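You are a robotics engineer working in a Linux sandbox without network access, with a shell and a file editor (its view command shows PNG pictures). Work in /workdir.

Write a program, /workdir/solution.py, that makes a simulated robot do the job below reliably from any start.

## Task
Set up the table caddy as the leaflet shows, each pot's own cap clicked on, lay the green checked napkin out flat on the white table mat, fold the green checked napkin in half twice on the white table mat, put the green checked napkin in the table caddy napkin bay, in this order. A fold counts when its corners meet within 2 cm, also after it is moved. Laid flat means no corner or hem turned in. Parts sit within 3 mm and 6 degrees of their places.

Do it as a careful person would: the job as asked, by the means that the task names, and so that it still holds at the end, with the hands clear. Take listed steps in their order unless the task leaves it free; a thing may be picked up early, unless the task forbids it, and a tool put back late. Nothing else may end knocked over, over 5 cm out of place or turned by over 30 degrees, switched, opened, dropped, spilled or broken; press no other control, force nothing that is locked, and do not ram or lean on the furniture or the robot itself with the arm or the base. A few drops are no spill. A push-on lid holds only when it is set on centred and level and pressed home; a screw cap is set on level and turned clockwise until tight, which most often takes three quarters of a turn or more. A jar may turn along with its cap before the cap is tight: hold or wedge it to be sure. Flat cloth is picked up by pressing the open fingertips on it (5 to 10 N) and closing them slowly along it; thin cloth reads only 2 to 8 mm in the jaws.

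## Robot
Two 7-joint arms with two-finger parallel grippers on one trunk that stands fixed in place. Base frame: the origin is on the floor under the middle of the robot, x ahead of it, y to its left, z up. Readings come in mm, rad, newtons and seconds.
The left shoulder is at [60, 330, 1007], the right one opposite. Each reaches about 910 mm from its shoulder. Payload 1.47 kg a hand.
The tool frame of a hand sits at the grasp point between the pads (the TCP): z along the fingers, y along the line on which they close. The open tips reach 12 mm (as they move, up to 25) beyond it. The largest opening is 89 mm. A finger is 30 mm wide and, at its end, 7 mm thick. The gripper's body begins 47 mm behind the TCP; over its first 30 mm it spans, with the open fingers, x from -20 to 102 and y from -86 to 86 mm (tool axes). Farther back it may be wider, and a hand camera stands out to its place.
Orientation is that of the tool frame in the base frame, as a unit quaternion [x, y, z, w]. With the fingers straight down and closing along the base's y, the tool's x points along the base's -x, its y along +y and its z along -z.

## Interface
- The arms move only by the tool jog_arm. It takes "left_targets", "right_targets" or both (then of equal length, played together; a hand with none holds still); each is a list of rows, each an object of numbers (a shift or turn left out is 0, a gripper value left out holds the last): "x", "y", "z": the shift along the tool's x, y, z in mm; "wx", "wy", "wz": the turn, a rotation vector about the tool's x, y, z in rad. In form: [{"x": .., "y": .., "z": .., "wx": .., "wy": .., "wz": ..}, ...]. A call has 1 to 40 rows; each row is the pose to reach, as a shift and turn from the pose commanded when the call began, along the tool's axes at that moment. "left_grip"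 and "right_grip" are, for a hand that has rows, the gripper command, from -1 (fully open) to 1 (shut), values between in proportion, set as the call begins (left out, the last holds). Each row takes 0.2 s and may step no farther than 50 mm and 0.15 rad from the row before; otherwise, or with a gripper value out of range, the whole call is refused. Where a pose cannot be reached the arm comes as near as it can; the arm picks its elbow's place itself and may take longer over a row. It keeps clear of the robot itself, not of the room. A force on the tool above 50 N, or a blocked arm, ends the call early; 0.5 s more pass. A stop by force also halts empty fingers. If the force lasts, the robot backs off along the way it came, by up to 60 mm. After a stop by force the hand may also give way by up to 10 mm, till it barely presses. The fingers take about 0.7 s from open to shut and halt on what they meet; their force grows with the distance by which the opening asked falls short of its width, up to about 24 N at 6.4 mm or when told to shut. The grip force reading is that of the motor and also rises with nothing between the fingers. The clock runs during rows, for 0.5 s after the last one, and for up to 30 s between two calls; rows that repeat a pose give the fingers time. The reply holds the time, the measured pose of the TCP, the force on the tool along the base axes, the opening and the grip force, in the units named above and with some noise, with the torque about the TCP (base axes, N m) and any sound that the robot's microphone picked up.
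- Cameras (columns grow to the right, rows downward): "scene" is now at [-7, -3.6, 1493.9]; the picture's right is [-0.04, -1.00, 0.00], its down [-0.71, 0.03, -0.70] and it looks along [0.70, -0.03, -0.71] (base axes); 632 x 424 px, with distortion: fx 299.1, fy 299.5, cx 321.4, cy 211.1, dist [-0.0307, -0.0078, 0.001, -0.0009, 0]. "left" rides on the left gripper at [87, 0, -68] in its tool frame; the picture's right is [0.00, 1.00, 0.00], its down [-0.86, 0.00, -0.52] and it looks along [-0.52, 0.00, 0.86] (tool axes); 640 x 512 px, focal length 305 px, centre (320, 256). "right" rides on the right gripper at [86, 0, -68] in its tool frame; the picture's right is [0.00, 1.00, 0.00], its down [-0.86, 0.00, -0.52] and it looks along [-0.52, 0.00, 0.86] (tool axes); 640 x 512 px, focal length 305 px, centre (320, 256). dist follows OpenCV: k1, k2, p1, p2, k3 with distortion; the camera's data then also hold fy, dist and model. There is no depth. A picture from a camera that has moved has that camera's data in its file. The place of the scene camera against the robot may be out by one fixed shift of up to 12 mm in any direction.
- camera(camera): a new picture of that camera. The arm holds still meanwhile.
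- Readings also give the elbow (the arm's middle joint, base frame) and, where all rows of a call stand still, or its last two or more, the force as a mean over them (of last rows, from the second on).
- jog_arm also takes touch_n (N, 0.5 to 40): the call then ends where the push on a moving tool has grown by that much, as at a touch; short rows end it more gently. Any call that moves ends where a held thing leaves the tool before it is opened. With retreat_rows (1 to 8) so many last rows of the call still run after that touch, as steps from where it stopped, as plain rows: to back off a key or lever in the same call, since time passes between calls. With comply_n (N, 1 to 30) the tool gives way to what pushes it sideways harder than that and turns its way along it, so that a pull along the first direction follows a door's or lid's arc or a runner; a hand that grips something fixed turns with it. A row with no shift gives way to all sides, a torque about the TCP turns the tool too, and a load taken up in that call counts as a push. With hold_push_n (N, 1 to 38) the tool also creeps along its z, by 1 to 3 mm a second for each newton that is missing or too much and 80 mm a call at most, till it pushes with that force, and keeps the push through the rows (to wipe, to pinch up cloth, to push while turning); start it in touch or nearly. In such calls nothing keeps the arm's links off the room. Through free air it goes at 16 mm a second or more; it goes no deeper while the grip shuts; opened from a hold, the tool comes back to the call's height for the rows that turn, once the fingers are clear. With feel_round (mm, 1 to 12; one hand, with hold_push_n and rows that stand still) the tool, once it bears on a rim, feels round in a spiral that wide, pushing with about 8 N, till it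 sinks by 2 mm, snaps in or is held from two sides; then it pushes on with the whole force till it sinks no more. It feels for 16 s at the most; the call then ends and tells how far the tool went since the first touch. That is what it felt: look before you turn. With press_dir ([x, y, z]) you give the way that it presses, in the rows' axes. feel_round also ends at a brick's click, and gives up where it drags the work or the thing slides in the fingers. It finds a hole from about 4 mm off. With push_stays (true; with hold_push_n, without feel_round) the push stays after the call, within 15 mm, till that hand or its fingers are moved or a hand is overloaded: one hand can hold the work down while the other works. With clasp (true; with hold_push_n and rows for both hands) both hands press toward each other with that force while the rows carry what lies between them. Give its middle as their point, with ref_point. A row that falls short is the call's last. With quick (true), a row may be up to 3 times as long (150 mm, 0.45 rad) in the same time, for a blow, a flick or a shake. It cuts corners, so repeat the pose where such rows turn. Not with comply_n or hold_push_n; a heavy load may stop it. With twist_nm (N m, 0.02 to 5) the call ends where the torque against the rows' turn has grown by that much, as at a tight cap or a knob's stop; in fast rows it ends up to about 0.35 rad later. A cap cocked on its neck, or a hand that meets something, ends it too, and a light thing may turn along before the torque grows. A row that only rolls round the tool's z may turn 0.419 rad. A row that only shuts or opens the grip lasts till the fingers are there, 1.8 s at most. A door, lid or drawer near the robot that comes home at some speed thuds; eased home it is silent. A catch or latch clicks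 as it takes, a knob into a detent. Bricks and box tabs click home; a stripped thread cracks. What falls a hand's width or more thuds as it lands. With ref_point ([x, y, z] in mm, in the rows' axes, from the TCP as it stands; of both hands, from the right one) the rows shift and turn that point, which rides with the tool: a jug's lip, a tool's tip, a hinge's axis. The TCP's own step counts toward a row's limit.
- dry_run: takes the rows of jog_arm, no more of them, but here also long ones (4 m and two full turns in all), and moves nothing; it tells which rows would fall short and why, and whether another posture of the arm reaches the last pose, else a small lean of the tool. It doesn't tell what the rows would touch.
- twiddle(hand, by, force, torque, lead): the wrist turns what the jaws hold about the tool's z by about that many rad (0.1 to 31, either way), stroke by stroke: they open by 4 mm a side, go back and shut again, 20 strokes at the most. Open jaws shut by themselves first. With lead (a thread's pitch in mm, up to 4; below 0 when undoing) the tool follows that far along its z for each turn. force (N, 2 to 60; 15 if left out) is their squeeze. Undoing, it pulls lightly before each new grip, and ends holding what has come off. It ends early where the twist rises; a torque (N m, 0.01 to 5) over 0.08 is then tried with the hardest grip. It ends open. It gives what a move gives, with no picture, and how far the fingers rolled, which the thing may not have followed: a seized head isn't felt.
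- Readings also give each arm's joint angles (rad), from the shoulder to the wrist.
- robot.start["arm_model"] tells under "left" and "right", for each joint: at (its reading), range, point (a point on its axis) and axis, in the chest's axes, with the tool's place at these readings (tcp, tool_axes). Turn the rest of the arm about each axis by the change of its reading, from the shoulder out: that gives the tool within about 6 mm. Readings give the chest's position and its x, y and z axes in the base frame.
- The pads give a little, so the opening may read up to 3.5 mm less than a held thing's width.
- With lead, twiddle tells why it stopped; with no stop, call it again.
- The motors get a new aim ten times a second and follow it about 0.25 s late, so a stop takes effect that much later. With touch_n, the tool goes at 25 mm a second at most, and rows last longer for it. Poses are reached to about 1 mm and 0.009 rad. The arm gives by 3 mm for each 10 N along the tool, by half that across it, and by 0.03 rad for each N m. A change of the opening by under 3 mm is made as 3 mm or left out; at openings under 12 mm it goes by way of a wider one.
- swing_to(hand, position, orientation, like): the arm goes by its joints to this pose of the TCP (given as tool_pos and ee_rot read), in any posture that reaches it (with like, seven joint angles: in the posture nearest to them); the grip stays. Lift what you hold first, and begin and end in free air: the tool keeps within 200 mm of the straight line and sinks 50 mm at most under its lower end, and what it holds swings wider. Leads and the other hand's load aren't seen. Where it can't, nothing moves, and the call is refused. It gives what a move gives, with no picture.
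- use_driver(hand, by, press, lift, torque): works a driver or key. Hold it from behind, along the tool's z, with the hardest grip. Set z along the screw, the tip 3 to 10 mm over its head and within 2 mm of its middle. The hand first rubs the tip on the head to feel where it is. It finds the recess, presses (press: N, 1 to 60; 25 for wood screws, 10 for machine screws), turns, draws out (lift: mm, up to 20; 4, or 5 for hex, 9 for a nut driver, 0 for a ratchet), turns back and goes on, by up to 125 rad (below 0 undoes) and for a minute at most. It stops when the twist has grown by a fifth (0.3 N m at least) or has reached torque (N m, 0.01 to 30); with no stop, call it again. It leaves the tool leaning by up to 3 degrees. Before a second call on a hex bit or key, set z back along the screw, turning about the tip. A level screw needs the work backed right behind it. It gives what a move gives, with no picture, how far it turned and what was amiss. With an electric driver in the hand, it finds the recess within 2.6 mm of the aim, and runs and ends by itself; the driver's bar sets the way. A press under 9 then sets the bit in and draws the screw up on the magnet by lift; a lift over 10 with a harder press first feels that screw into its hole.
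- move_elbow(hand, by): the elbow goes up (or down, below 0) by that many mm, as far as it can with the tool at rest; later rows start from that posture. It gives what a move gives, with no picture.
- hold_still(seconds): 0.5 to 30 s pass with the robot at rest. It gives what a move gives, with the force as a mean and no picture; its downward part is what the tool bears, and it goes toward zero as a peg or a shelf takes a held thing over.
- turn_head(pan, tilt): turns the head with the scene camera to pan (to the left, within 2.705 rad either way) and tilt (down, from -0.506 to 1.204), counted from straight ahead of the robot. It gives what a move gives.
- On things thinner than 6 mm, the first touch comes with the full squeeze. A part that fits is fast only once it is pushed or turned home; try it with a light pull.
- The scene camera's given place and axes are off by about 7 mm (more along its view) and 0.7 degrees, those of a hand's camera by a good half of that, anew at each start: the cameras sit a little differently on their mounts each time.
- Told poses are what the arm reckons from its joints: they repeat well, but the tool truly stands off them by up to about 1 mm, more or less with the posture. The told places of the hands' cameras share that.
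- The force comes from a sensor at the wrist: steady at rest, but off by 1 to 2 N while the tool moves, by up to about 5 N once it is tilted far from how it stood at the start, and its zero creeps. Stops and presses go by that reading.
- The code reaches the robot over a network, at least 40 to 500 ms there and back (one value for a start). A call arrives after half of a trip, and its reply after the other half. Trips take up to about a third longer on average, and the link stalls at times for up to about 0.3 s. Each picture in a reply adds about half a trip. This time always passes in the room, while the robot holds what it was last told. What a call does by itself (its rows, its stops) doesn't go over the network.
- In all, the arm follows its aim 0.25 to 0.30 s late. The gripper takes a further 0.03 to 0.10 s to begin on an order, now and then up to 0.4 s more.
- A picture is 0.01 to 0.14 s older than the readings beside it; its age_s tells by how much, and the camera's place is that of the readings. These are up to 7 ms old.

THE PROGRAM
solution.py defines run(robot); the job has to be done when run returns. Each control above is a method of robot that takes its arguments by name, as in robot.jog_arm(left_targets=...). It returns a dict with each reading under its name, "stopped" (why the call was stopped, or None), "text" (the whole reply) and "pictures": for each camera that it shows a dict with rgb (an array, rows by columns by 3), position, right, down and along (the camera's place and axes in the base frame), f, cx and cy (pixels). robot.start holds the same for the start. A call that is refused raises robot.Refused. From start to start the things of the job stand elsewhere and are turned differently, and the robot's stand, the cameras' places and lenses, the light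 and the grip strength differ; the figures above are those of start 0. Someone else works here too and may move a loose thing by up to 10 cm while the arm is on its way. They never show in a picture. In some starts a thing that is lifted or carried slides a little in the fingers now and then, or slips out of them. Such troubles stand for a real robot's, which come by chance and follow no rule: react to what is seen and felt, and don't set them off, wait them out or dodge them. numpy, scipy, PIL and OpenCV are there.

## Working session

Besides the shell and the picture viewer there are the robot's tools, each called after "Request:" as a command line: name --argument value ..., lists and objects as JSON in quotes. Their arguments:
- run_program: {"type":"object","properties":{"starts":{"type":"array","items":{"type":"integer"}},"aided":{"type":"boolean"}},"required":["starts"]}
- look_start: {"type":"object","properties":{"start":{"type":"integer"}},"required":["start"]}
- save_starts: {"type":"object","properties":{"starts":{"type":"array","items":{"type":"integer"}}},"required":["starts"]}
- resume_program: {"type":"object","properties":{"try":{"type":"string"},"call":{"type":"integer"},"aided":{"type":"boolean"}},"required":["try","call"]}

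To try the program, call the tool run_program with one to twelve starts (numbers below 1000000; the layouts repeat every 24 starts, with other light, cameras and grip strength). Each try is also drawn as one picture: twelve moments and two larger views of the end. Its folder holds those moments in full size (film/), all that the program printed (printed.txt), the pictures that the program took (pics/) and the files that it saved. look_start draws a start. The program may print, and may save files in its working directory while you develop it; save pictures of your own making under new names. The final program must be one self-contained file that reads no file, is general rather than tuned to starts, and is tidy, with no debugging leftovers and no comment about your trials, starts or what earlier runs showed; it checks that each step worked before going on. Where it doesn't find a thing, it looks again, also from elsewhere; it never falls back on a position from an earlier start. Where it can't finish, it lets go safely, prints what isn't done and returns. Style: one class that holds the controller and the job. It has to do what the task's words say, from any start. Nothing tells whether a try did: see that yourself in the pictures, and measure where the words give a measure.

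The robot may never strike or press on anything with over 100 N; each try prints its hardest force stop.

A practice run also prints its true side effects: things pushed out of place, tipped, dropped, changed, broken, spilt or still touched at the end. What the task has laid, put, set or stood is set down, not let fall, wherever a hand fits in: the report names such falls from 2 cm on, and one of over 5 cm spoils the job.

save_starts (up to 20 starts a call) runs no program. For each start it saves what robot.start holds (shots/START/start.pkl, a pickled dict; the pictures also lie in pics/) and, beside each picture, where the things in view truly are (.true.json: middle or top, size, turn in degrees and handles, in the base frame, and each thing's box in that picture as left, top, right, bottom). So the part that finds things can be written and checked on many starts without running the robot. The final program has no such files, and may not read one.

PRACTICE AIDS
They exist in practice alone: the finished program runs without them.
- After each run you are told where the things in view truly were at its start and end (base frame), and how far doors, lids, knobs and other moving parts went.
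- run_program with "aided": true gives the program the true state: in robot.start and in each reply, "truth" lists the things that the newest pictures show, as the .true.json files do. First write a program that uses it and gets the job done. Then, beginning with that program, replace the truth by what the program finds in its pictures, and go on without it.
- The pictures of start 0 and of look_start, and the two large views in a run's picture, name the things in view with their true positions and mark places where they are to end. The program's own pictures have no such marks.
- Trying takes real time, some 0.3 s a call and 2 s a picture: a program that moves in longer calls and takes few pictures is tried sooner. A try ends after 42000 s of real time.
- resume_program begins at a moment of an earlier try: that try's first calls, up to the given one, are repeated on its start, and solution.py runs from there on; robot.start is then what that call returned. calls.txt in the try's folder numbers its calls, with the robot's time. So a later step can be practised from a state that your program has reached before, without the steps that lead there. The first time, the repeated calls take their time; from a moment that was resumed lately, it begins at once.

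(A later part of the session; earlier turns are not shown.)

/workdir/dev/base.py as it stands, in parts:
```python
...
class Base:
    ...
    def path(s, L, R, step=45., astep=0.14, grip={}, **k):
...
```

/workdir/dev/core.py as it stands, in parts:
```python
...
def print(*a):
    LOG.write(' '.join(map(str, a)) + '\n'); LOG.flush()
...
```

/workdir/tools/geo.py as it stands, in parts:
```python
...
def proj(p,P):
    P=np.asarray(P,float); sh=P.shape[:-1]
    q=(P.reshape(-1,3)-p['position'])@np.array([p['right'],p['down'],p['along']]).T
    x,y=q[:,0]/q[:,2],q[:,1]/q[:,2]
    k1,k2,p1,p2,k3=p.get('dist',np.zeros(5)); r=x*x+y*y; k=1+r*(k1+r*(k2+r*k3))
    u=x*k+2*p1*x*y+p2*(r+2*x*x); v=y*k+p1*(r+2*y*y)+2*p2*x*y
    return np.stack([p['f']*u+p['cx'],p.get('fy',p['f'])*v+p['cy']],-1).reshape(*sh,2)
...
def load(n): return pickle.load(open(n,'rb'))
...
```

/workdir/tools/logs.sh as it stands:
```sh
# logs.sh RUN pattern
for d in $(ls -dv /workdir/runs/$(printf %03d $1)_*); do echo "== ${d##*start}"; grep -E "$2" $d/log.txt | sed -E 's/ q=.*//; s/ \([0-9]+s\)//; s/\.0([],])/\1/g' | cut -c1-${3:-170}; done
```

Request:
run_program --starts '[0,1,2,3,4,5,6,7,8,9,10,11]' --aided true

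```text
start 0: the program ran to its end; ended at 189 s after 77 calls; force stops 0; side effects: none; picture: runs/012_start0/film.png
truly, at the start (base frame, mm): wooden table caddy middle [688.0, -230.0, 756.0], turned -96.0 degrees; salt cellar middle [579.0, -414.0, 778.0], turned 173.0 degrees; pepper pot middle [648.0, -422.0, 778.0], turned 173.0 degrees; toothpick pot middle [718.0, -430.0, 778.0], turned 173.0 degrees; white pot cap middle [640.0, -492.0, 755.0], turned 173.0 degrees; red pot cap middle [709.0, -500.0, 755.0], turned 173.0 degrees; green pot cap middle [570.0, -484.0, 755.0], turned 173.0 degrees; green checked napkin middle [688.0, 350.0, 759.0], its own corners [[692.0, 364.0, 741.0], [604.0, 409.0, 741.0], [657.0, 300.0, 741.0], [834.0, 322.0, 741.0]], 25% lying open; white table mat top [735.0, 79.0, 740.0], turned -90.0 degrees; table caddy napkin bay top [721.0, -233.0, 746.0], turned -96.0 degrees
truly, at the end (base frame, mm): wooden table caddy middle [688.0, -230.0, 756.0], turned -96.0 degrees; salt cellar middle [579.0, -414.0, 778.0], turned 173.0 degrees; pepper pot middle [648.0, -422.0, 778.0], turned 173.0 degrees; toothpick pot middle [718.0, -430.0, 778.0], turned 173.0 degrees; white pot cap middle [640.0, -492.0, 755.0], turned 173.0 degrees; red pot cap middle [709.0, -500.0, 755.0], turned 173.0 degrees; green pot cap middle [570.0, -484.0, 755.0], turned 173.0 degrees; green checked napkin middle [723.0, -145.0, 765.0], its own corners [[675.0, 5.0, 741.0], [774.0, -129.0, 741.0], [670.0, -165.0, 747.0], [697.0, -129.0, 775.0]], 24% lying open; white table mat top [735.0, 79.0, 740.0], turned -90.0 degrees; table caddy napkin bay top [721.0, -233.0, 746.0], turned -96.0 degrees; little grey board middle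 [644.0, -457.0, 744.0], turned -97.0 degrees; table caddy leaflet middle [1026.0, -142.0, 873.0], turned -98.0 degrees

start 1: the program ran to its end; ended at 183 s after 77 calls; force stops 0; side effects: none; picture: runs/012_start1/film.png
truly, at the start (base frame, mm): wooden table caddy middle [696.0, -240.0, 756.0], turned -78.0 degrees; salt cellar middle [605.0, -418.0, 778.0], turned 180.0 degrees; pepper pot middle [675.0, -418.0, 778.0], turned 180.0 degrees; toothpick pot middle [745.0, -418.0, 778.0], turned 180.0 degrees; white pot cap middle [675.0, -488.0, 755.0], turned 180.0 degrees; red pot cap middle [745.0, -488.0, 755.0], turned 180.0 degrees; green pot cap middle [605.0, -488.0, 755.0], turned 180.0 degrees; green checked napkin middle [688.0, 350.0, 759.0], its own corners [[692.0, 364.0, 741.0], [604.0, 409.0, 741.0], [657.0, 300.0, 741.0], [834.0, 322.0, 741.0]], 25% lying open; white table mat top [735.0, 79.0, 740.0], turned -90.0 degrees; table caddy napkin bay top [728.0, -233.0, 746.0], turned -78.0 degrees
truly, at the end (base frame, mm): wooden table caddy middle [696.0, -240.0, 756.0], turned -78.0 degrees; salt cellar middle [605.0, -418.0, 778.0], turned 180.0 degrees; pepper pot middle [675.0, -418.0, 778.0], turned 180.0 degrees; toothpick pot middle [745.0, -418.0, 778.0], turned 180.0 degrees; white pot cap middle [675.0, -488.0, 755.0], turned 180.0 degrees; red pot cap middle [745.0, -488.0, 755.0], turned 180.0 degrees; green pot cap middle [605.0, -488.0, 755.0], turned 180.0 degrees; green checked napkin middle [725.0, -231.0, 761.0], its own corners [[750.0, -242.0, 747.0], [688.0, -220.0, 747.0], [802.0, -108.0, 775.0], [705.0, -98.0, 748.0]], 26% lying open; white table mat top [735.0, 79.0, 740.0],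 turned -90.0 degrees; table caddy napkin bay top [728.0, -233.0, 746.0], turned -78.0 degrees; little grey board middle [675.0, -453.0, 744.0], turned -90.0 degrees

start 2: the program ran to its end; ended at 184 s after 77 calls; force stops 0; side effects: none; picture: runs/012_start2/film.png
truly, at the start (base frame, mm): wooden table caddy middle [729.0, -226.0, 756.0], turned -98.0 degrees; salt cellar middle [620.0, -430.0, 778.0], turned -173.0 degrees; pepper pot middle [689.0, -422.0, 778.0], turned -173.0 degrees; toothpick pot middle [759.0, -414.0, 778.0], turned -173.0 degrees; white pot cap middle [697.0, -491.0, 755.0], turned -173.0 degrees; red pot cap middle [767.0, -483.0, 755.0], turned -173.0 degrees; green pot cap middle [628.0, -499.0, 755.0], turned -173.0 degrees; green checked napkin middle [688.0, 350.0, 759.0], its own corners [[692.0, 364.0, 741.0], [604.0, 409.0, 741.0], [657.0, 300.0, 741.0], [834.0, 322.0, 741.0]], 25% lying open; white table mat top [735.0, 79.0, 740.0], turned -90.0 degrees; table caddy napkin bay top [762.0, -231.0, 746.0], turned -98.0 degrees
truly, at the end (base frame, mm): wooden table caddy middle [730.0, -227.0, 756.0], turned -98.0 degrees; salt cellar middle [620.0, -430.0, 778.0], turned -173.0 degrees; pepper pot middle [689.0, -422.0, 778.0], turned -173.0 degrees; toothpick pot middle [759.0, -414.0, 778.0], turned -173.0 degrees; white pot cap middle [697.0, -491.0, 755.0], turned -173.0 degrees; red pot cap middle [767.0, -483.0, 755.0], turned -173.0 degrees; green pot cap middle [628.0, -499.0, 755.0], turned -173.0 degrees; green checked napkin middle [760.0, -182.0, 760.0], its own corners [[761.0, -31.0, 741.0], [863.0, -147.0, 783.0], [866.0, -199.0, 747.0], [741.0, -85.0, 751.0]],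 34% lying open; white table mat top [735.0, 79.0, 740.0], turned -90.0 degrees; table caddy napkin bay top [763.0, -232.0, 746.0], turned -98.0 degrees; little grey board middle [693.0, -457.0, 744.0], turned -83.0 degrees; table caddy leaflet middle [1071.0, -70.0, 873.0], turned -104.0 degrees

start 3: the program ran to its end; ended at 170 s after 77 calls; force stops 0; side effects: none; picture: runs/012_start3/film.png
truly, at the start (base frame, mm): wooden table caddy middle [700.0, -219.0, 756.0], turned -100.0 degrees; salt cellar middle [574.0, -427.0, 778.0], turned -173.0 degrees; pepper pot middle [644.0, -418.0, 778.0], turned -173.0 degrees; toothpick pot middle [713.0, -410.0, 778.0], turned -173.0 degrees; white pot cap middle [652.0, -488.0, 755.0], turned -173.0 degrees; red pot cap middle [722.0, -479.0, 755.0], turned -173.0 degrees; green pot cap middle [583.0, -496.0, 755.0], turned -173.0 degrees; green checked napkin middle [688.0, 350.0, 759.0], its own corners [[692.0, 364.0, 741.0], [604.0, 409.0, 741.0], [657.0, 300.0, 741.0], [834.0, 322.0, 741.0]], 25% lying open; white table mat top [735.0, 79.0, 740.0], turned -90.0 degrees; table caddy napkin bay top [733.0, -225.0, 746.0], turned -100.0 degrees
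truly, at the end (base frame, mm): wooden table caddy middle [762.0, -205.0, 756.0], turned -113.0 degrees; salt cellar middle [574.0, -427.0, 778.0], turned -173.0 degrees; pepper pot middle [644.0, -418.0, 778.0], turned -173.0 degrees; toothpick pot middle [713.0, -410.0, 778.0], turned -173.0 degrees; white pot cap middle [652.0, -488.0, 755.0], turned -173.0 degrees; red pot cap middle [722.0, -479.0, 755.0], turned -173.0 degrees; green pot cap middle [583.0, -496.0, 755.0], turned -173.0 degrees; green checked napkin middle [806.0, -154.0, 761.0], its own corners [[781.0, -19.0, 742.0], [873.0, -190.0, 755.0], [871.0, -215.0, 756.0], [825.0, -39.0, 741.0]], 31% lying open; white table mat top [735.0, 79.0, 740.0], turned -90.0 degrees; table caddy napkin bay top [792.0, -218.0, 746.0], turned -113.0 degrees; little grey board middle [648.0, -453.0, 744.0], turned -83.0 degrees; table caddy leaflet middle [1044.0, -85.0, 873.0], turned -96.0 degrees

start 4: the program ran to its end; ended at 182 s after 77 calls; force stops 0; side effects: none; picture: runs/012_start4/film.png
truly, at the start (base frame, mm): wooden table caddy middle [713.0, -215.0, 756.0], turned -83.0 degrees; salt cellar middle [606.0, -400.0, 778.0], turned 166.0 degrees; pepper pot middle [673.0, -417.0, 778.0], turned 166.0 degrees; toothpick pot middle [741.0, -434.0, 778.0], turned 166.0 degrees; white pot cap middle [656.0, -485.0, 755.0], turned 166.0 degrees; red pot cap middle [724.0, -502.0, 755.0], turned 166.0 degrees; green pot cap middle [589.0, -468.0, 755.0], turned 166.0 degrees; green checked napkin middle [688.0, 350.0, 759.0], its own corners [[692.0, 364.0, 741.0], [604.0, 409.0, 741.0], [657.0, 300.0, 741.0], [834.0, 322.0, 741.0]], 25% lying open; white table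 mat top [735.0, 79.0, 740.0], turned -90.0 degrees; table caddy napkin bay top [746.0, -210.0, 746.0], turned -83.0 degrees
truly, at the end (base frame, mm): wooden table caddy middle [713.0, -218.0, 756.0], turned -83.0 degrees; salt cellar middle [606.0, -400.0, 778.0], turned 166.0 degrees; pepper pot middle [673.0, -417.0, 778.0], turned 166.0 degrees; toothpick pot middle [741.0, -434.0, 778.0], turned 166.0 degrees; white pot cap middle [656.0, -485.0, 755.0], turned 166.0 degrees; red pot cap middle [724.0, -502.0, 755.0], turned 166.0 degrees; green pot cap middle [589.0, -468.0, 755.0], turned 166.0 degrees; green checked napkin middle [740.0, -136.0, 753.0], its own corners [[814.0, -280.0, 747.0], [834.0, -289.0, 747.0], [799.0, 22.0, 741.0], [796.0, 25.0, 741.0]], 46% lying open; white table mat top [735.0, 79.0, 740.0], turned -90.0 degrees; table caddy napkin bay top [745.0, -214.0, 746.0], turned -83.0 degrees; little grey board middle [665.0, -451.0, 744.0], turned -104.0 degrees; table caddy leaflet middle [1021.0, -103.0, 873.0], turned -100.0 degrees

start 5: the program ran to its end; ended at 174 s after 77 calls; force stops 0; side effects: none; picture: runs/012_start5/film.png
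truly, at the start (base frame, mm): wooden table caddy middle [733.0, -250.0, 756.0], turned -91.0 degrees; salt cellar middle [605.0, -418.0, 778.0], turned 180.0 degrees; pepper pot middle [675.0, -418.0, 778.0], turned 180.0 degrees; toothpick pot middle [745.0, -418.0, 778.0], turned 180.0 degrees; white pot cap middle [675.0, -488.0, 755.0], turned 180.0 degrees; red pot cap middle [745.0, -488.0, 755.0], turned 180.0 degrees; green pot cap middle [605.0, -488.0, 755.0], turned 180.0 degrees; green checked napkin middle [688.0, 350.0, 759.0], its own corners [[692.0, 364.0, 741.0], [604.0, 409.0, 741.0], [657.0, 300.0, 741.0], [834.0, 322.0, 741.0]], 25% lying open; white table mat top [735.0, 79.0, 740.0], turned -90.0 degrees; table caddy napkin bay top [766.0, -250.0, 746.0], turned -91.0 degrees; little grey board middle [675.0, -453.0, 744.0], turned -90.0 degrees
truly, at the end (base frame, mm): wooden table caddy middle [733.0, -250.0, 756.0], turned -91.0 degrees; salt cellar middle [605.0, -418.0, 778.0], turned 180.0 degrees; pepper pot middle [675.0, -418.0, 778.0], turned 180.0 degrees; toothpick pot middle [745.0, -418.0, 778.0], turned 180.0 degrees; white pot cap middle [675.0, -488.0, 755.0], turned 180.0 degrees; red pot cap middle [745.0, -488.0, 755.0], turned 180.0 degrees; green pot cap middle [605.0, -488.0, 755.0], turned 180.0 degrees; green checked napkin middle [773.0, -138.0, 761.0], its own corners [[736.0, -141.0, 741.0], [762.0, -265.0, 749.0], [856.0, -90.0, 741.0], [784.0, 63.0, 741.0]], 36% lying open; white table mat top [735.0, 79.0, 740.0], turned -90.0 degrees; table caddy napkin bay top [766.0, -250.0, 746.0], turned -91.0 degrees; little grey board middle [675.0, -453.0, 744.0], turned -90.0 degrees; table caddy leaflet middle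 [1040.0, -73.0, 873.0], turned -92.0 degrees

start 6: the program ran to its end; ended at 189 s after 82 calls; force stops 0; side effects: none; picture: runs/012_start6/film.png
truly, at the start (base frame, mm): wooden table caddy middle [692.0, -217.0, 756.0], turned -82.0 degrees; salt cellar middle [600.0, -424.0, 778.0], turned -178.0 degrees; pepper pot middle [670.0, -422.0, 778.0], turned -178.0 degrees; toothpick pot middle [740.0, -420.0, 778.0], turned -178.0 degrees; white pot cap middle [672.0, -492.0, 755.0], turned -178.0 degrees; red pot cap middle [742.0, -490.0, 755.0], turned -178.0 degrees; green pot cap middle [602.0, -494.0, 755.0], turned -178.0 degrees; green checked napkin middle [688.0, 350.0, 759.0], its own corners [[692.0, 364.0, 741.0], [604.0, 409.0, 741.0], [657.0, 300.0, 741.0], [834.0, 322.0, 741.0]], 25% lying open; white table mat top [735.0, 79.0, 740.0], turned -90.0 degrees; table caddy napkin bay top [725.0, -213.0, 746.0], turned -82.0 degrees
truly, at the end (base frame, mm): wooden table caddy middle [692.0, -217.0, 756.0], turned -82.0 degrees; salt cellar middle [600.0, -424.0, 778.0], turned -178.0 degrees; pepper pot middle [670.0, -422.0, 778.0], turned -178.0 degrees; toothpick pot middle [740.0, -420.0, 778.0], turned -178.0 degrees; white pot cap middle [672.0, -492.0, 755.0], turned -178.0 degrees; red pot cap middle [742.0, -490.0, 755.0], turned -178.0 degrees; green pot cap middle [602.0, -494.0, 755.0], turned -178.0 degrees; green checked napkin middle [707.0, -170.0, 760.0], its own corners [[567.0, -86.0, 741.0], [817.0, -134.0, 747.0], [799.0, -113.0, 747.0], [694.0, -53.0, 741.0]], 34% lying open; white table mat top [735.0, 79.0, 740.0], turned -90.0 degrees; table caddy napkin bay top [725.0, -213.0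, 746.0], turned -82.0 degrees; little grey board middle [671.0, -457.0, 744.0], turned -88.0 degrees; table caddy leaflet middle [1018.0, -93.0, 873.0], turned -97.0 degrees

start 7: the program ran to its end; ended at 191 s after 82 calls; force stops 1, the hardest at 60 N; side effects: none; picture: runs/012_start7/film.png
truly, at the start (base frame, mm): wooden table caddy middle [702.0, -218.0, 756.0], turned -71.0 degrees; salt cellar middle [603.0, -422.0, 778.0], turned -176.0 degrees; pepper pot middle [673.0, -418.0, 778.0], turned -176.0 degrees; toothpick pot middle [743.0, -413.0, 778.0], turned -176.0 degrees; white pot cap middle [678.0, -487.0, 755.0], turned -176.0 degrees; red pot cap middle [748.0, -483.0, 755.0], turned -176.0 degrees; green pot cap middle [608.0, -492.0, 755.0], turned -176.0 degrees; green checked napkin middle [688.0, 350.0, 759.0], its own corners [[692.0, 364.0, 741.0], [604.0, 409.0, 741.0], [657.0, 300.0, 741.0], [834.0, 322.0, 741.0]], 25% lying open; white table mat top [735.0, 79.0, 740.0], turned -90.0 degrees; table caddy napkin bay top [733.0, -208.0, 746.0], turned -71.0 degrees
truly, at the end (base frame, mm): wooden table caddy middle [707.0, -224.0, 756.0], turned -74.0 degrees; salt cellar middle [603.0, -422.0, 778.0], turned -176.0 degrees; pepper pot middle [673.0, -418.0, 778.0], turned -176.0 degrees; toothpick pot middle [743.0, -413.0, 778.0], turned -176.0 degrees; white pot cap middle [678.0, -487.0, 755.0], turned -176.0 degrees; red pot cap middle [748.0, -483.0, 755.0], turned -176.0 degrees; green pot cap middle [608.0, -492.0, 755.0], turned -176.0 degrees; green checked napkin middle [741.0, -209.0, 749.0], its own corners [[791.0, -107.0, 747.0], [793.0, -116.0, 747.0], [794.0, -121.0, 749.0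], [786.0, -106.0, 748.0]], 26% lying open; white table mat top [735.0, 79.0, 740.0], turned -90.0 degrees; table caddy napkin bay top [739.0, -215.0, 746.0], turned -74.0 degrees; little grey board middle [675.0, -452.0, 744.0], turned -86.0 degrees; table caddy leaflet middle [1036.0, -120.0, 873.0], turned -98.0 degrees

start 8: the program ran to its end; ended at 213 s after 82 calls; force stops 0; side effects: none; picture: runs/012_start8/film.png
truly, at the start (base frame, mm): wooden table caddy middle [725.0, -229.0, 756.0], turned -82.0 degrees; salt cellar middle [621.0, -428.0, 778.0], turned -172.0 degrees; pepper pot middle [691.0, -419.0, 778.0], turned -172.0 degrees; toothpick pot middle [760.0, -409.0, 778.0], turned -172.0 degrees; white pot cap middle [700.0, -488.0, 755.0], turned -172.0 degrees; red pot cap middle [770.0, -478.0, 755.0], turned -172.0 degrees; green pot cap middle [631.0, -498.0, 755.0], turned -172.0 degrees; green checked napkin middle [688.0, 350.0, 759.0], its own corners [[692.0, 364.0, 741.0], [604.0, 409.0, 741.0], [657.0, 300.0, 741.0], [834.0, 322.0, 741.0]], 25% lying open; white table mat top [735.0, 79.0, 740.0], turned -90.0 degrees; table caddy napkin bay top [758.0, -224.0, 746.0], turned -82.0 degrees
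truly, at the end (base frame, mm): wooden table caddy middle [725.0, -229.0, 756.0], turned -82.0 degrees; salt cellar middle [621.0, -428.0, 778.0], turned -172.0 degrees; pepper pot middle [691.0, -419.0, 778.0], turned -172.0 degrees; toothpick pot middle [760.0, -409.0, 778.0], turned -172.0 degrees; white pot cap middle [700.0, -488.0, 755.0], turned -172.0 degrees; red pot cap middle [770.0, -478.0, 755.0], turned -172.0 degrees; green pot cap middle [631.0, -498.0, 755.0], turned -172.0 degrees; green checked napkin middle [737.0, -174.0, 763.0], its own corners [[672.0, -45.0, 741.0], [786.0, -158.0, 747.0], [807.0, -155.0, 747.0], [623.0, -67.0, 761.0]], 29% lying open; white table mat top [735.0, 79.0, 740.0], turned -90.0 degrees; table caddy napkin bay top [758.0, -224.0, 746.0], turned -82.0 degrees; little grey board middle [696.0, -453.0, 744.0], turned -82.0 degrees; table caddy leaflet middle [1064.0, -141.0, 873.0], turned -108.0 degrees

start 9: the program ran to its end; ended at 215 s after 82 calls; force stops 0; side effects: none; picture: runs/012_start9/film.png
truly, at the start (base frame, mm): wooden table caddy middle [723.0, -243.0, 756.0], turned -93.0 degrees; salt cellar middle [581.0, -423.0, 778.0], turned 180.0 degrees; pepper pot middle [651.0, -423.0, 778.0], turned 180.0 degrees; toothpick pot middle [721.0, -423.0, 778.0], turned 180.0 degrees; white pot cap middle [650.0, -493.0, 755.0], turned 180.0 degrees; red pot cap middle [720.0, -493.0, 755.0], turned 180.0 degrees; green pot cap middle [580.0, -493.0, 755.0], turned 180.0 degrees; green checked napkin middle [688.0, 350.0, 759.0], its own corners [[692.0, 364.0, 741.0], [604.0, 409.0, 741.0], [657.0, 300.0, 741.0], [834.0, 322.0, 741.0]], 25% lying open; white table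 mat top [735.0, 79.0, 740.0], turned -90.0 degrees; table caddy napkin bay top [756.0, -245.0, 746.0], turned -93.0 degrees
truly, at the end (base frame, mm): wooden table caddy middle [723.0, -243.0, 756.0], turned -93.0 degrees; salt cellar middle [581.0, -423.0, 778.0], turned 180.0 degrees; pepper pot middle [651.0, -423.0, 778.0], turned 180.0 degrees; toothpick pot middle [721.0, -423.0, 778.0], turned 180.0 degrees; white pot cap middle [650.0, -493.0, 755.0], turned 180.0 degrees; red pot cap middle [720.0, -493.0, 755.0], turned 180.0 degrees; green pot cap middle [580.0, -493.0, 755.0], turned 180.0 degrees; green checked napkin middle [667.0, 108.0, 750.0], its own corners [[714.0, -53.0, 741.0], [718.0, 136.0, 751.0], [719.0, 162.0, 745.0], [723.0, 242.0, 741.0]], 28% lying open; white table mat top [735.0, 79.0, 740.0], turned -90.0 degrees; table caddy napkin bay top [756.0, -245.0, 746.0], turned -93.0 degrees; little grey board middle [651.0, -458.0, 744.0], turned -90.0 degrees; table caddy leaflet middle [1044.0, -70.0, 873.0], turned -78.0 degrees

start 10: the program ran to its end; ended at 181 s after 82 calls; force stops 0; side effects: none; picture: runs/012_start10/film.png
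truly, at the start (base frame, mm): wooden table caddy middle [707.0, -222.0, 756.0], turned -91.0 degrees; salt cellar middle [612.0, -418.0, 778.0], turned 177.0 degrees; pepper pot middle [682.0, -421.0, 778.0], turned 177.0 degrees; toothpick pot middle [752.0, -425.0, 778.0], turned 177.0 degrees; white pot cap middle [679.0, -491.0, 755.0], turned 177.0 degrees; red pot cap middle [749.0, -495.0, 755.0], turned 177.0 degrees; green pot cap middle [609.0, -488.0, 755.0], turned 177.0 degrees; green checked napkin middle [688.0, 350.0, 759.0], its own corners [[692.0, 364.0, 741.0], [604.0, 409.0, 741.0], [657.0, 300.0, 741.0], [834.0, 322.0, 741.0]], 25% lying open; white table mat top [735.0, 79.0, 740.0], turned -90.0 degrees; table caddy napkin bay top [740.0, -222.0, 746.0], turned -91.0 degrees
truly, at the end (base frame, mm): wooden table caddy middle [707.0, -222.0, 756.0], turned -91.0 degrees; salt cellar middle [612.0, -418.0, 778.0], turned 177.0 degrees; pepper pot middle [682.0, -421.0, 778.0], turned 177.0 degrees; toothpick pot middle [752.0, -425.0, 778.0], turned 177.0 degrees; white pot cap middle [679.0, -491.0, 755.0], turned 177.0 degrees; red pot cap middle [749.0, -495.0, 755.0], turned 177.0 degrees; green pot cap middle [609.0, -488.0, 755.0], turned 177.0 degrees; green checked napkin middle [722.0, -149.0, 760.0], its own corners [[711.0, -87.0, 741.0], [824.0, -207.0, 747.0], [784.0, -153.0, 747.0], [819.0, -9.0, 744.0]], 36% lying open; white table mat top [735.0, 79.0, 740.0], turned -90.0 degrees; table caddy napkin bay top [740.0, -222.0, 746.0], turned -91.0 degrees; little grey board middle [681.0, -456.0, 744.0], turned -93.0 degrees; table caddy leaflet middle [1034.0, -133.0, 873.0], turned -93.0 degrees

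start 11: the program ran to its end; ended at 195 s after 82 calls; force stops 0; side effects: none; picture: runs/012_start11/film.png
truly, at the start (base frame, mm): wooden table caddy middle [711.0, -233.0, 756.0], turned -84.0 degrees; salt cellar middle [590.0, -408.0, 778.0], turned 171.0 degrees; pepper pot middle [659.0, -419.0, 778.0], turned 171.0 degrees; toothpick pot middle [728.0, -429.0, 778.0], turned 171.0 degrees; white pot cap middle [649.0, -488.0, 755.0], turned 171.0 degrees; red pot cap middle [718.0, -498.0, 755.0], turned 171.0 degrees; green pot cap middle [579.0, -478.0, 755.0], turned 171.0 degrees; green checked napkin middle [688.0, 350.0, 759.0], its own corners [[692.0, 364.0, 741.0], [604.0, 409.0, 741.0], [657.0, 300.0, 741.0], [834.0, 322.0, 741.0]], 25% lying open; white table mat top [735.0, 79.0, 740.0], turned -90.0 degrees; table caddy napkin bay top [744.0, -229.0, 746.0], turned -84.0 degrees
truly, at the end (base frame, mm): wooden table caddy middle [711.0, -233.0, 756.0], turned -84.0 degrees; salt cellar middle [590.0, -408.0, 778.0], turned 171.0 degrees; pepper pot middle [659.0, -419.0, 778.0], turned 171.0 degrees; toothpick pot middle [728.0, -429.0, 778.0], turned 171.0 degrees; white pot cap middle [649.0, -488.0, 755.0], turned 171.0 degrees; red pot cap middle [718.0, -498.0, 755.0], turned 171.0 degrees; green pot cap middle [579.0, -478.0, 755.0], turned 171.0 degrees; green checked napkin middle [719.0, -175.0, 765.0], its own corners [[710.0, -69.0, 741.0], [827.0, -176.0, 747.0], [748.0, -114.0, 788.0], [684.0, -40.0, 741.0]], 29% lying open; white table mat top [735.0, 79.0, 740.0], turned -90.0 degrees; table caddy napkin bay top [744.0, -229.0, 746.0], turned -84.0 degrees; little grey board middle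 [654.0, -453.0, 744.0], turned -99.0 degrees; table caddy leaflet middle [1059.0, -84.0, 873.0], turned -109.0 degrees
```

```bash
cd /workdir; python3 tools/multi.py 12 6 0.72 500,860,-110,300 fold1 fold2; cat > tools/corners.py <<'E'
import sys,glob,re,ast,numpy as np
# corners.py RUN names... : per start, lies_open and corner spread for the named looks
run=int(sys.argv[1])
for d in sorted(glob.glob(f'/workdir/runs/{run:03d}_*'),key=lambda d:int(re.findall(r'\d+',d)[-1])):
    out=[]
    for l in open(d+'/log.txt'):
        m=re.match(r'\s+napkin (\S+) (\[\[.*\]\]) (\S+) (\S+)',l)
        if m and m[1] in sys.argv[2:]:
            K=np.array(ast.literal_eval(m[2])); D=np.linalg.norm(K[:,None]-K[None],axis=2)
            pr=min(max(D[0,1],D[2,3]),max(D[0,3],D[1,2]))
            out.append(f"{m[1]} {m[3]} top{float(m[4])-740:.0f} pairs{pr:.0f} all{D.max():.0f}")
    print(d.split('start')[-1],' | '.join(out))
E
python3 tools/corners.py 12 flat fold1 hang2 fold2 end; grep -h "   !" runs/012*/log.txt | sed -E 's/[0-9.]+/#/g' | cut -c1-130 | sort | uniq -c
```

```text
0 flat 0.98 top18 pairs333 all472 | fold1 0.47 top47 pairs265 all277 | hang2 0.25 top192 pairs170 all189 | fold2 0.2 top57 pairs129 all192 | end 0.24 top58 pairs140 all170
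1 flat 0.98 top10 pairs329 all470 | fold1 0.49 top15 pairs4 all331 | hang2 0.15 top184 pairs107 all169 | fold2 0.15 top97 pairs76 all195 | end 0.26 top49 pairs101 all162
2 flat 1.0 top6 pairs330 all472 | fold1 0.51 top13 pairs2 all336 | hang2 0.08 top201 pairs9 all34 | fold2 0.25 top31 pairs11 all23 | end 0.34 top55 pairs63 all198
3 flat 0.92 top17 pairs331 all465 | fold1 0.51 top30 pairs60 all351 | hang2 0.1 top205 pairs108 all113 | fold2 0.25 top43 pairs81 all98 | end 0.31 top55 pairs48 all216
4 flat 0.97 top7 pairs331 all473 | fold1 0.49 top16 pairs10 all335 | hang2 0.48 top22 pairs13 all327 | fold2 0.48 top21 pairs13 all329 | end 0.46 top36 pairs22 all316
5 flat 0.98 top11 pairs332 all470 | fold1 0.49 top15 pairs3 all333 | hang2 0.49 top14 pairs4 all332 | fold2 0.49 top14 pairs4 all333 | end 0.36 top58 pairs169 all329
6 flat 0.99 top8 pairs332 all471 | fold1 0.5 top15 pairs7 all335 | hang2 0.1 top204 pairs73 all107 | fold2 0.27 top43 pairs91 all104 | end 0.34 top49 pairs131 all255
7 flat 0.99 top6 pairs331 all470 | fold1 0.5 top15 pairs5 all335 | hang2 0.06 top206 pairs3 all16 | fold2 0.26 top21 pairs9 all18 | end 0.26 top23 pairs5 all17
8 flat 0.98 top17 pairs333 all473 | fold1 0.49 top17 pairs12 all336 | hang2 0.08 top203 pairs11 all54 | fold2 0.26 top31 pairs14 all26 | end 0.29 top55 pairs57 all204
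9 flat 0.98 top14 pairs332 all472 | fold1 0.5 top14 pairs13 all338 | hang2 0.27 top205 pairs167 all293 | fold2 0.27 top46 pairs182 all291 | end 0.28 top42 pairs189 all295
10 flat 0.97 top9 pairs331 all472 | fold1 0.49 top16 pairs8 all336 | hang2 0.25 top198 pairs167 all319 | fold2 0.27 top56 pairs161 all309 | end 0.36 top52 pairs133 all198
11 flat 0.98 top6 pairs333 all473 | fold1 0.5 top15 pairs3 all335 | hang2 0.06 top204 pairs7 all41 | fold2 0.25 top23 pairs8 all30 | end 0.29 top65 pairs108 all197
     33    ! ELBOW [#, #, #] [-#, #, #, #, -#, #, #]
      2    ! right hand out of reach, approached as far as the arm can: row # (row #: the arm would meet the other arm; short by # mm and 
      3    ! stopped in row # (left hand): the arm was blocked (forearm on something outside); the commanded pose is now the measured one
      1    ! stopped in row # (right hand): the force on the tool passed its limit at # N (the readings are from after the stop) (hand on 
      3    ! stopped in row # (right hand): the held thing left the tool; the commanded pose is now the measured one
     13    ! the left forearm leant on something, up to # N
```

View /workdir/view/a.png

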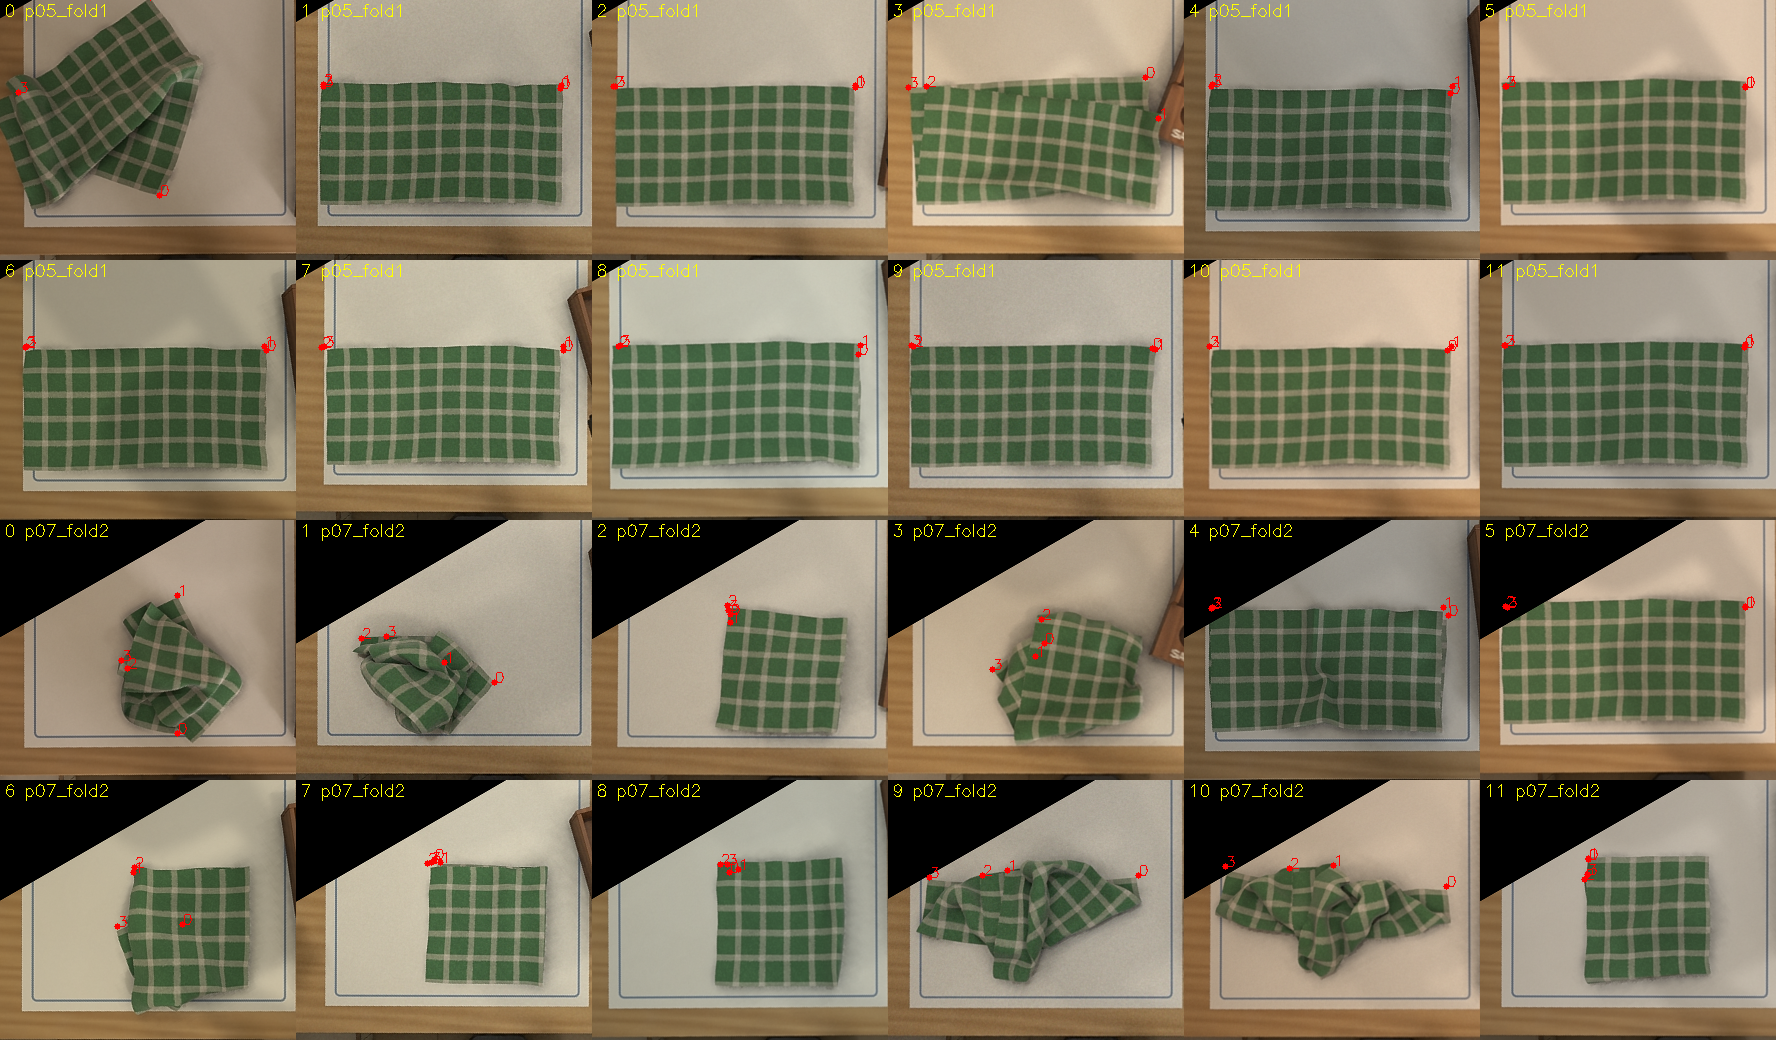

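```bash
cd /workdir
for s in 1 7; do echo == $s; grep -nE "ELBOW|leant|blocked|limit|^(kite|mid|laid|off|laid1|laid2|laid3|slid) .* l " runs/012_start$s/log.txt | sed -E 's/F=.*q=/q=/' | cut -c1-200; done; grep -c leant runs/012*/log.txt | tr '\n' ' '; grep -h leant runs/012*/log.txt | sed 's/.*up to//' | tr '\n' ' '
```

```text
== 1
4:kite t=22.7 l [660, 374, 772, 60, 0, 0] q=[0.08, 0.65, -0.18, 1.66, 0.13, 0.85, 0.9] el=[277.9, 323.0, 1210.0]
12:mid t=45.3 l [851, 329, 761, 30, 26, 0] q=[0.04, 1.05, -0.07, 1.14, 0.1, 0.5, 0.47] el=[340.0, 321.1, 1107.1]
20:laid t=72.4 l [521, 248, 757, 90, 0, 0] q=[0.44, 0.32, -0.26, 2.25, 0.14, 0.58, 1.65] el=[192.0, 283.0, 1270.1]
22:off t=76.5 l [600, 248, 899, 90, 0, 0] q=[0.4, 0.3, -0.28, 1.79, 0.1, 1.06, 1.65] el=[191.1, 290.8, 1271.9]
24:slid t=93.1 l [864, 242, 754, 19, 53, 19] q=[0.69, 1.31, -0.84, 1.35, -0.21, -0.05, 1.24] el=[310.9, 174.9, 1049.1]
33:laid1 t=124.9 l [591, 243, 750, 90, 30, 0] q=[0.44, 0.44, -0.19, 2.43, 0.27, -0.24, 1.58] el=[218.1, 265.9, 1250.9]
== 7
4:kite t=21.6 l [660, 375, 770, 60, 0, 0] q=[0.06, 0.65, -0.17, 1.65, 0.13, 0.85, 0.89] el=[278.9, 325.1, 1209.1]
12:mid t=47.8 l [849, 309, 760, 30, 26, -1] q=[0.06, 1.05, -0.06, 1.15, 0.08, 0.5, 0.51] el=[340.2, 315.1, 1108.1]
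20:laid t=70.7 l [520, 249, 756, 90, 0, 0] q=[0.43, 0.32, -0.25, 2.25, 0.13, 0.59, 1.65] el=[192.0, 284.0, 1270.1]
22:off t=74.0 l [600, 250, 900, 90, 0, 0] q=[0.39, 0.3, -0.27, 1.79, 0.09, 1.06, 1.66] el=[190.9, 291.1, 1272.0]
24:slid t=88.8 l [863, 242, 753, 19, 53, 18] q=[0.68, 1.3, -0.83, 1.35, -0.22, -0.05, 1.24] el=[310.9, 177.0, 1051.1]
33:laid1 t=119.0 l [590, 244, 749, 90, 30, 0] q=[0.45, 0.44, -0.2, 2.43, 0.25, -0.23, 1.6] el=[218.2, 265.0, 1251.1]
43:laid2 t=158.8 l [716, -30, 755, 0, 14, 7] q=[0.62, 1.17, -0.1, 0.82, -0.18, 1.03, 0.66] el=[300.0, 166.8, 1073.1]
45:   ! stopped in row 7 (right hand): the force on the tool passed its limit at 60 N (the readings are from after the stop) (hand on the other arm); the commanded pose is now the measured one
46:   ! ELBOW [280.0, 450.9, 1167.0] [-0.702, 0.937, 1.251, 1.428, -0.96, 1.318, 0.548]
47:   ! the left forearm leant on something, up to 44 N
48:   ! stopped in row 10 (left hand): the arm was blocked (forearm on something outside); the commanded pose is now the measured one
49:   ! ELBOW [280.0, 450.9, 1167.0] [-0.702, 0.939, 1.251, 1.428, -0.96, 1.318, 0.548]
53:   ! ELBOW [280.0, 450.9, 1167.0] [-0.702, 0.939, 1.251, 1.428, -0.96, 1.318, 0.548]
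54:   ! ELBOW [280.0, 450.9, 1167.0] [-0.702, 0.937, 1.251, 1.428, -0.96, 1.318, 0.548]
55:   ! ELBOW [280.0, 450.9, 1167.0] [-0.702, 0.937, 1.251, 1.428, -0.96, 1.318, 0.548]
57:   ! ELBOW [280.0, 450.9, 1167.0] [-0.702, 0.937, 1.251, 1.428, -0.96, 1.318, 0.548]
59:   ! ELBOW [280.0, 450.9, 1167.0] [-0.702, 0.937, 1.251, 1.428, -0.96, 1.318, 0.548]
61:   ! ELBOW [280.0, 450.9, 1167.0] [-0.702, 0.937, 1.251, 1.428, -0.96, 1.318, 0.548]
63:   ! ELBOW [280.0, 450.9, 1167.0] [-0.702, 0.937, 1.25, 1.428, -0.958, 1.316, 0.546]
66:   ! ELBOW [280.0, 450.9, 1167.0] [-0.702, 0.937, 1.25, 1.428, -0.958, 1.316, 0.546]
67:   ! ELBOW [280.0, 450.9, 1167.0] [-0.702, 0.935, 1.25, 1.428, -0.958, 1.316, 0.546]
runs/012_start0/log.txt:0 runs/012_start1/log.txt:0 runs/012_start10/log.txt:0 runs/012_start11/log.txt:0 runs/012_start2/log.txt:0 runs/012_start3/log.txt:0 runs/012_start4/log.txt:0 runs/012_start5/log.txt:0 runs/012_start6/log.txt:1 runs/012_start7/log.txt:1 runs/012_start8/log.txt:11 runs/012_start9/log.txt:0  50 N  44 N  48 N  13 N  10 N  10 N  10 N  7 N  13 N  13 N  13 N  9 N  10 N 
```

```bash
cd /workdir; for s in 1 2 4 6 7 8 9 10 11; do echo == $s; awk '/napkin fold1/{f=1} f' runs/012_start$s/log.txt | grep -E "^(press|shut|held)" | sed -E 's/ q=.*//; s/\.0([],])/\1/g' | awk '{printf "%s %s z=%s %s %s %s | ", substr($1,1,1),$3,$6,$(NF-2),$(NF-1),$NF} END{print ""}'; done; grep -n "camera" runs/012_start7/calls.txt | tr '\n' ';'
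```

```text
== 1
p r z=745, 8.8] w=27.9 gf=1.0 | s r z=745, 9.8] w=1.4 gf=6.1 | h r z=758, -0.8] w=1.4 gf=6.5 | p r z=745, 6.9] w=43.9 gf=1.2 | s r z=746, 11.9] w=9.2 gf=25.8 | h r z=761, 0.3] w=4.1 gf=10.9 | 
== 2
p r z=745, 10.9] w=34.5 gf=0.2 | s r z=745, 14.5] w=3.5 gf=6.3 | h r z=755, -0.5] w=3.2 gf=5.9 | p r z=743, 10.2] w=36.8 gf=1.3 | s r z=743, 11.6] w=3.5 gf=6.2 | h r z=759, -0.2] w=2.0 gf=2.9 | 
== 4
p r z=745, 12.3] w=28.1 gf=0.7 | s r z=745, 13.8] w=0.3 gf=2.8 | h r z=757, -0.1] w=0.0 gf=0.1 | p r z=741, 10.4] w=44.0 gf=1.3 | s r z=742, 10.9] w=2.0 gf=27.6 | h r z=757, -0.1] w=2.0 gf=27.9 | 
== 6
p l z=743, 9.2] w=36.4 gf=0.7 | s l z=743, 9.9] w=2.4 gf=4.3 | p r z=747, 10.8] w=36.4 gf=2.0 | s r z=747, 9.7] w=2.8 gf=11.0 | h l z=767, 0.3] w=2.4 gf=3.5 | h r z=764, -0.4] w=2.8 gf=11.0 | p r z=741, 8.7] w=40.8 gf=1.5 | s r z=742, 10.3] w=2.0 gf=27.9 | h r z=758, -0.1] w=2.0 gf=28.1 | 
== 7
p l z=741, 10.1] w=44.7 gf=1.1 | s l z=743, 9.3] w=3.3 gf=9.6 | p r z=747, 9.3] w=44.4 gf=0.0 | s r z=747, 9.5] w=3.3 gf=3.7 | h l z=767, -0.2] w=3.3 gf=8.9 | h r z=765, -0.2] w=3.3 gf=3.3 | p r z=741, 8.2] w=45.3 gf=1.8 | s r z=743, 11.3] w=3.6 gf=23.2 | h r z=757, -0.4] w=3.3 gf=23.4 | 
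== 8
p l z=742, 12.1] w=36.8 gf=1.1 | s l z=743, 14.5] w=3.5 gf=4.5 | p r z=747, 12.7] w=36.5 gf=1.4 | s r z=747, 14] w=3.2 gf=3.4 | h l z=767, 0] w=3.5 gf=3.7 | h r z=762, -1] w=3.2 gf=3.6 | p r z=742, 10] w=36.8 gf=0.9 | s r z=743, 11] w=3.5 gf=8.8 | h r z=759, 0.4] w=2.0 gf=4.7 | 
== 9
p l z=741, 12.5] w=50.0 gf=2.2 | s l z=743, 13.6] w=2.0 gf=27.2 | p r z=746, 15.3] w=51.6 gf=3.8 | s r z=749, -0.4] w=0.0 gf=21.5 | h l z=769, -0.5] w=2.0 gf=26.5 | h r z=773, -0.3] w=0.0 gf=22.1 | p r z=741, 7.7] w=40.8 gf=1.7 | s r z=742, 8.7] w=0.0 gf=15.8 | h r z=759, 0] w=0.0 gf=16.6 | 
== 10
p l z=743, 8.6] w=27.1 gf=0.8 | s l z=743, 10.8] w=7.6 gf=18.5 | p r z=748, 10.5] w=28.3 gf=1.3 | s r z=748, 10] w=0.5 gf=0.6 | h l z=767, 0.1] w=2.1 gf=3.2 | h r z=766, 0.1] w=0.0 gf=0.1 | p r z=741, 8] w=44.9 gf=1.6 | s r z=744, 11.8] w=10.8 gf=24.9 | h r z=759, -0.1] w=3.7 gf=4.7 | 
== 11
p l z=742, 9.6] w=40.7 gf=0.6 | s l z=743, 11.9] w=3.4 gf=3.2 | p r z=746, 13.1] w=41.0 gf=3.3 | s r z=747, 11.2] w=2.3 gf=24.3 | h l z=767, 0.2] w=3.4 gf=2.2 | h r z=763, -1.2] w=2.3 gf=24.4 | p r z=742, 9.7] w=36.1 gf=0.2 | s r z=742, 10.3] w=2.7 gf=4.3 | h r z=759, 0] w=1.9 gf=25.3 | 
10:10 25.0 s camera;20:20 50.8 s camera;32:32 79.6 s camera;41:41 94.5 s camera;54:54 128.2 s camera;65:65 154.8 s camera;70:70 169.8 s camera;77:77 181.1 s camera;79:79 186.0 s camera;82:82 190.9 s camera;
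```

```bash
cd /workdir
for s in 2 7 8 11; do echo == $s; grep -E "napkin (fold1|hang2|fold2|hang3|laid3|end)|other arm" runs/012_start$s/log.txt | sed -E 's/\.0([],])/\1/g; s/   napkin //' | cut -c1-140; done; python3 - <<'E'
import sys,pickle,cv2,numpy as np
sys.path.insert(0,'tools')
from geo import *
ims=[]
for s,n in [(7,'p06_hang2'),(11,'p06_hang2'),(7,'p08_hang3'),(7,'p09_laid3')]:
    D=load(f'runs/012_start{s}/{n}.pkl'); t=[t for t in D['truth'] if 'own_corners' in t][0]
    u,v=proj(D['pic'],t['centre']).astype(int); ims.append(cv2.resize(D['pic']['rgb'][v-60:v+50,u-55:u+55,::-1],(330,330),interpolation=cv2.INTER_CUBIC))
for s,n in [(7,'p07_fold2'),(11,'p07_fold2'),(8,'p07_fold2'),(7,'p10_end')]:
    D=load(f'runs/012_start{s}/{n}.pkl'); t=[t for t in D['truth'] if 'own_corners' in t][0]
    u,v=proj(D['pic'],t['centre']).astype(int); im=cv2.copyMakeBorder(D['pic']['rgb'][:,:,::-1],200,200,200,200,0); ims.append(im[v+35:v+365,u+35:u+365])
cv2.imwrite('view/a.png',np.vstack([np.hstack(ims[:4]),np.hstack(ims[4:])]))
E
```

```text
== 2
fold1 [[739, -66, 741], [741, -66, 741], [740, 270, 742], [740, 268, 741]] 0.51 753.0
hang2 [[734, 69, 776], [728, 75, 774], [750, 99, 780], [742, 97, 780]] 0.08 941.0
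fold2 [[729, 107, 741], [718, 108, 741], [741, 112, 742], [735, 110, 742]] 0.25 771.0
hang3 [[650, 138, 741], [733, 94, 773], [709, 144, 835], [642, 143, 741]] 0.14 974.0
laid3 [[761, -31, 741], [863, -147, 783], [866, -199, 747], [741, -85, 752]] 0.34 794.0
end [[761, -31, 741], [863, -147, 783], [866, -199, 747], [741, -85, 751]] 0.34 795.0
== 7
fold1 [[735, -71, 741], [740, -71, 741], [739, 264, 741], [740, 261, 741]] 0.5 755.0
hang2 [[753, 89, 779], [751, 88, 781], [753, 104, 780], [751, 103, 780]] 0.06 946.0
   ! stopped in row 7 (right hand): the force on the tool passed its limit at 60 N (the readings are from after the stop) (hand on the other
fold2 [[749, 108, 741], [745, 100, 741], [744, 118, 741], [745, 112, 741]] 0.26 761.0
hang3 [[727, 47, 807], [740, 38, 813], [725, 106, 836], [733, 63, 809]] 0.09 982.0
laid3 [[791, -107, 747], [793, -116, 747], [796, -133, 750], [787, -106, 749]] 0.24 789.0
end [[791, -107, 747], [793, -116, 747], [794, -121, 749], [786, -106, 748]] 0.26 763.0
== 8
fold1 [[729, -70, 741], [741, -73, 742], [740, 263, 743], [741, 260, 741]] 0.49 757.0
hang2 [[743, 70, 778], [752, 64, 779], [757, 118, 783], [755, 108, 786]] 0.08 943.0
   ! right hand out of reach, approached as far as the arm can: row 7 (row 7: the arm would meet the other arm; short by 9.0 mm and 0.017 ra
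fold2 [[731, 109, 741], [736, 96, 741], [742, 121, 741], [743, 112, 741]] 0.26 771.0
hang3 [[642, 120, 741], [706, 61, 791], [726, 84, 828], [655, 131, 742]] 0.12 980.0
laid3 [[671, -45, 741], [785, -158, 747], [806, -155, 747], [624, -69, 763]] 0.28 797.0
end [[672, -45, 741], [786, -158, 747], [807, -155, 747], [623, -67, 761]] 0.29 795.0
== 11
fold1 [[739, -68, 741], [742, -69, 742], [741, 266, 741], [741, 264, 741]] 0.5 755.0
hang2 [[751, 82, 776], [751, 78, 777], [757, 118, 786], [751, 117, 782]] 0.06 944.0
fold2 [[749, 150, 741], [751, 149, 741], [722, 155, 741], [729, 151, 741]] 0.25 763.0
hang3 [[730, 47, 741], [726, 136, 845], [709, 123, 783], [761, 78, 741]] 0.13 981.0
laid3 [[710, -69, 741], [825, -175, 747], [748, -115, 789], [684, -40, 741]] 0.29 805.0
end [[710, -69, 741], [827, -176, 747], [748, -114, 788], [684, -40, 741]] 0.29 805.0
```

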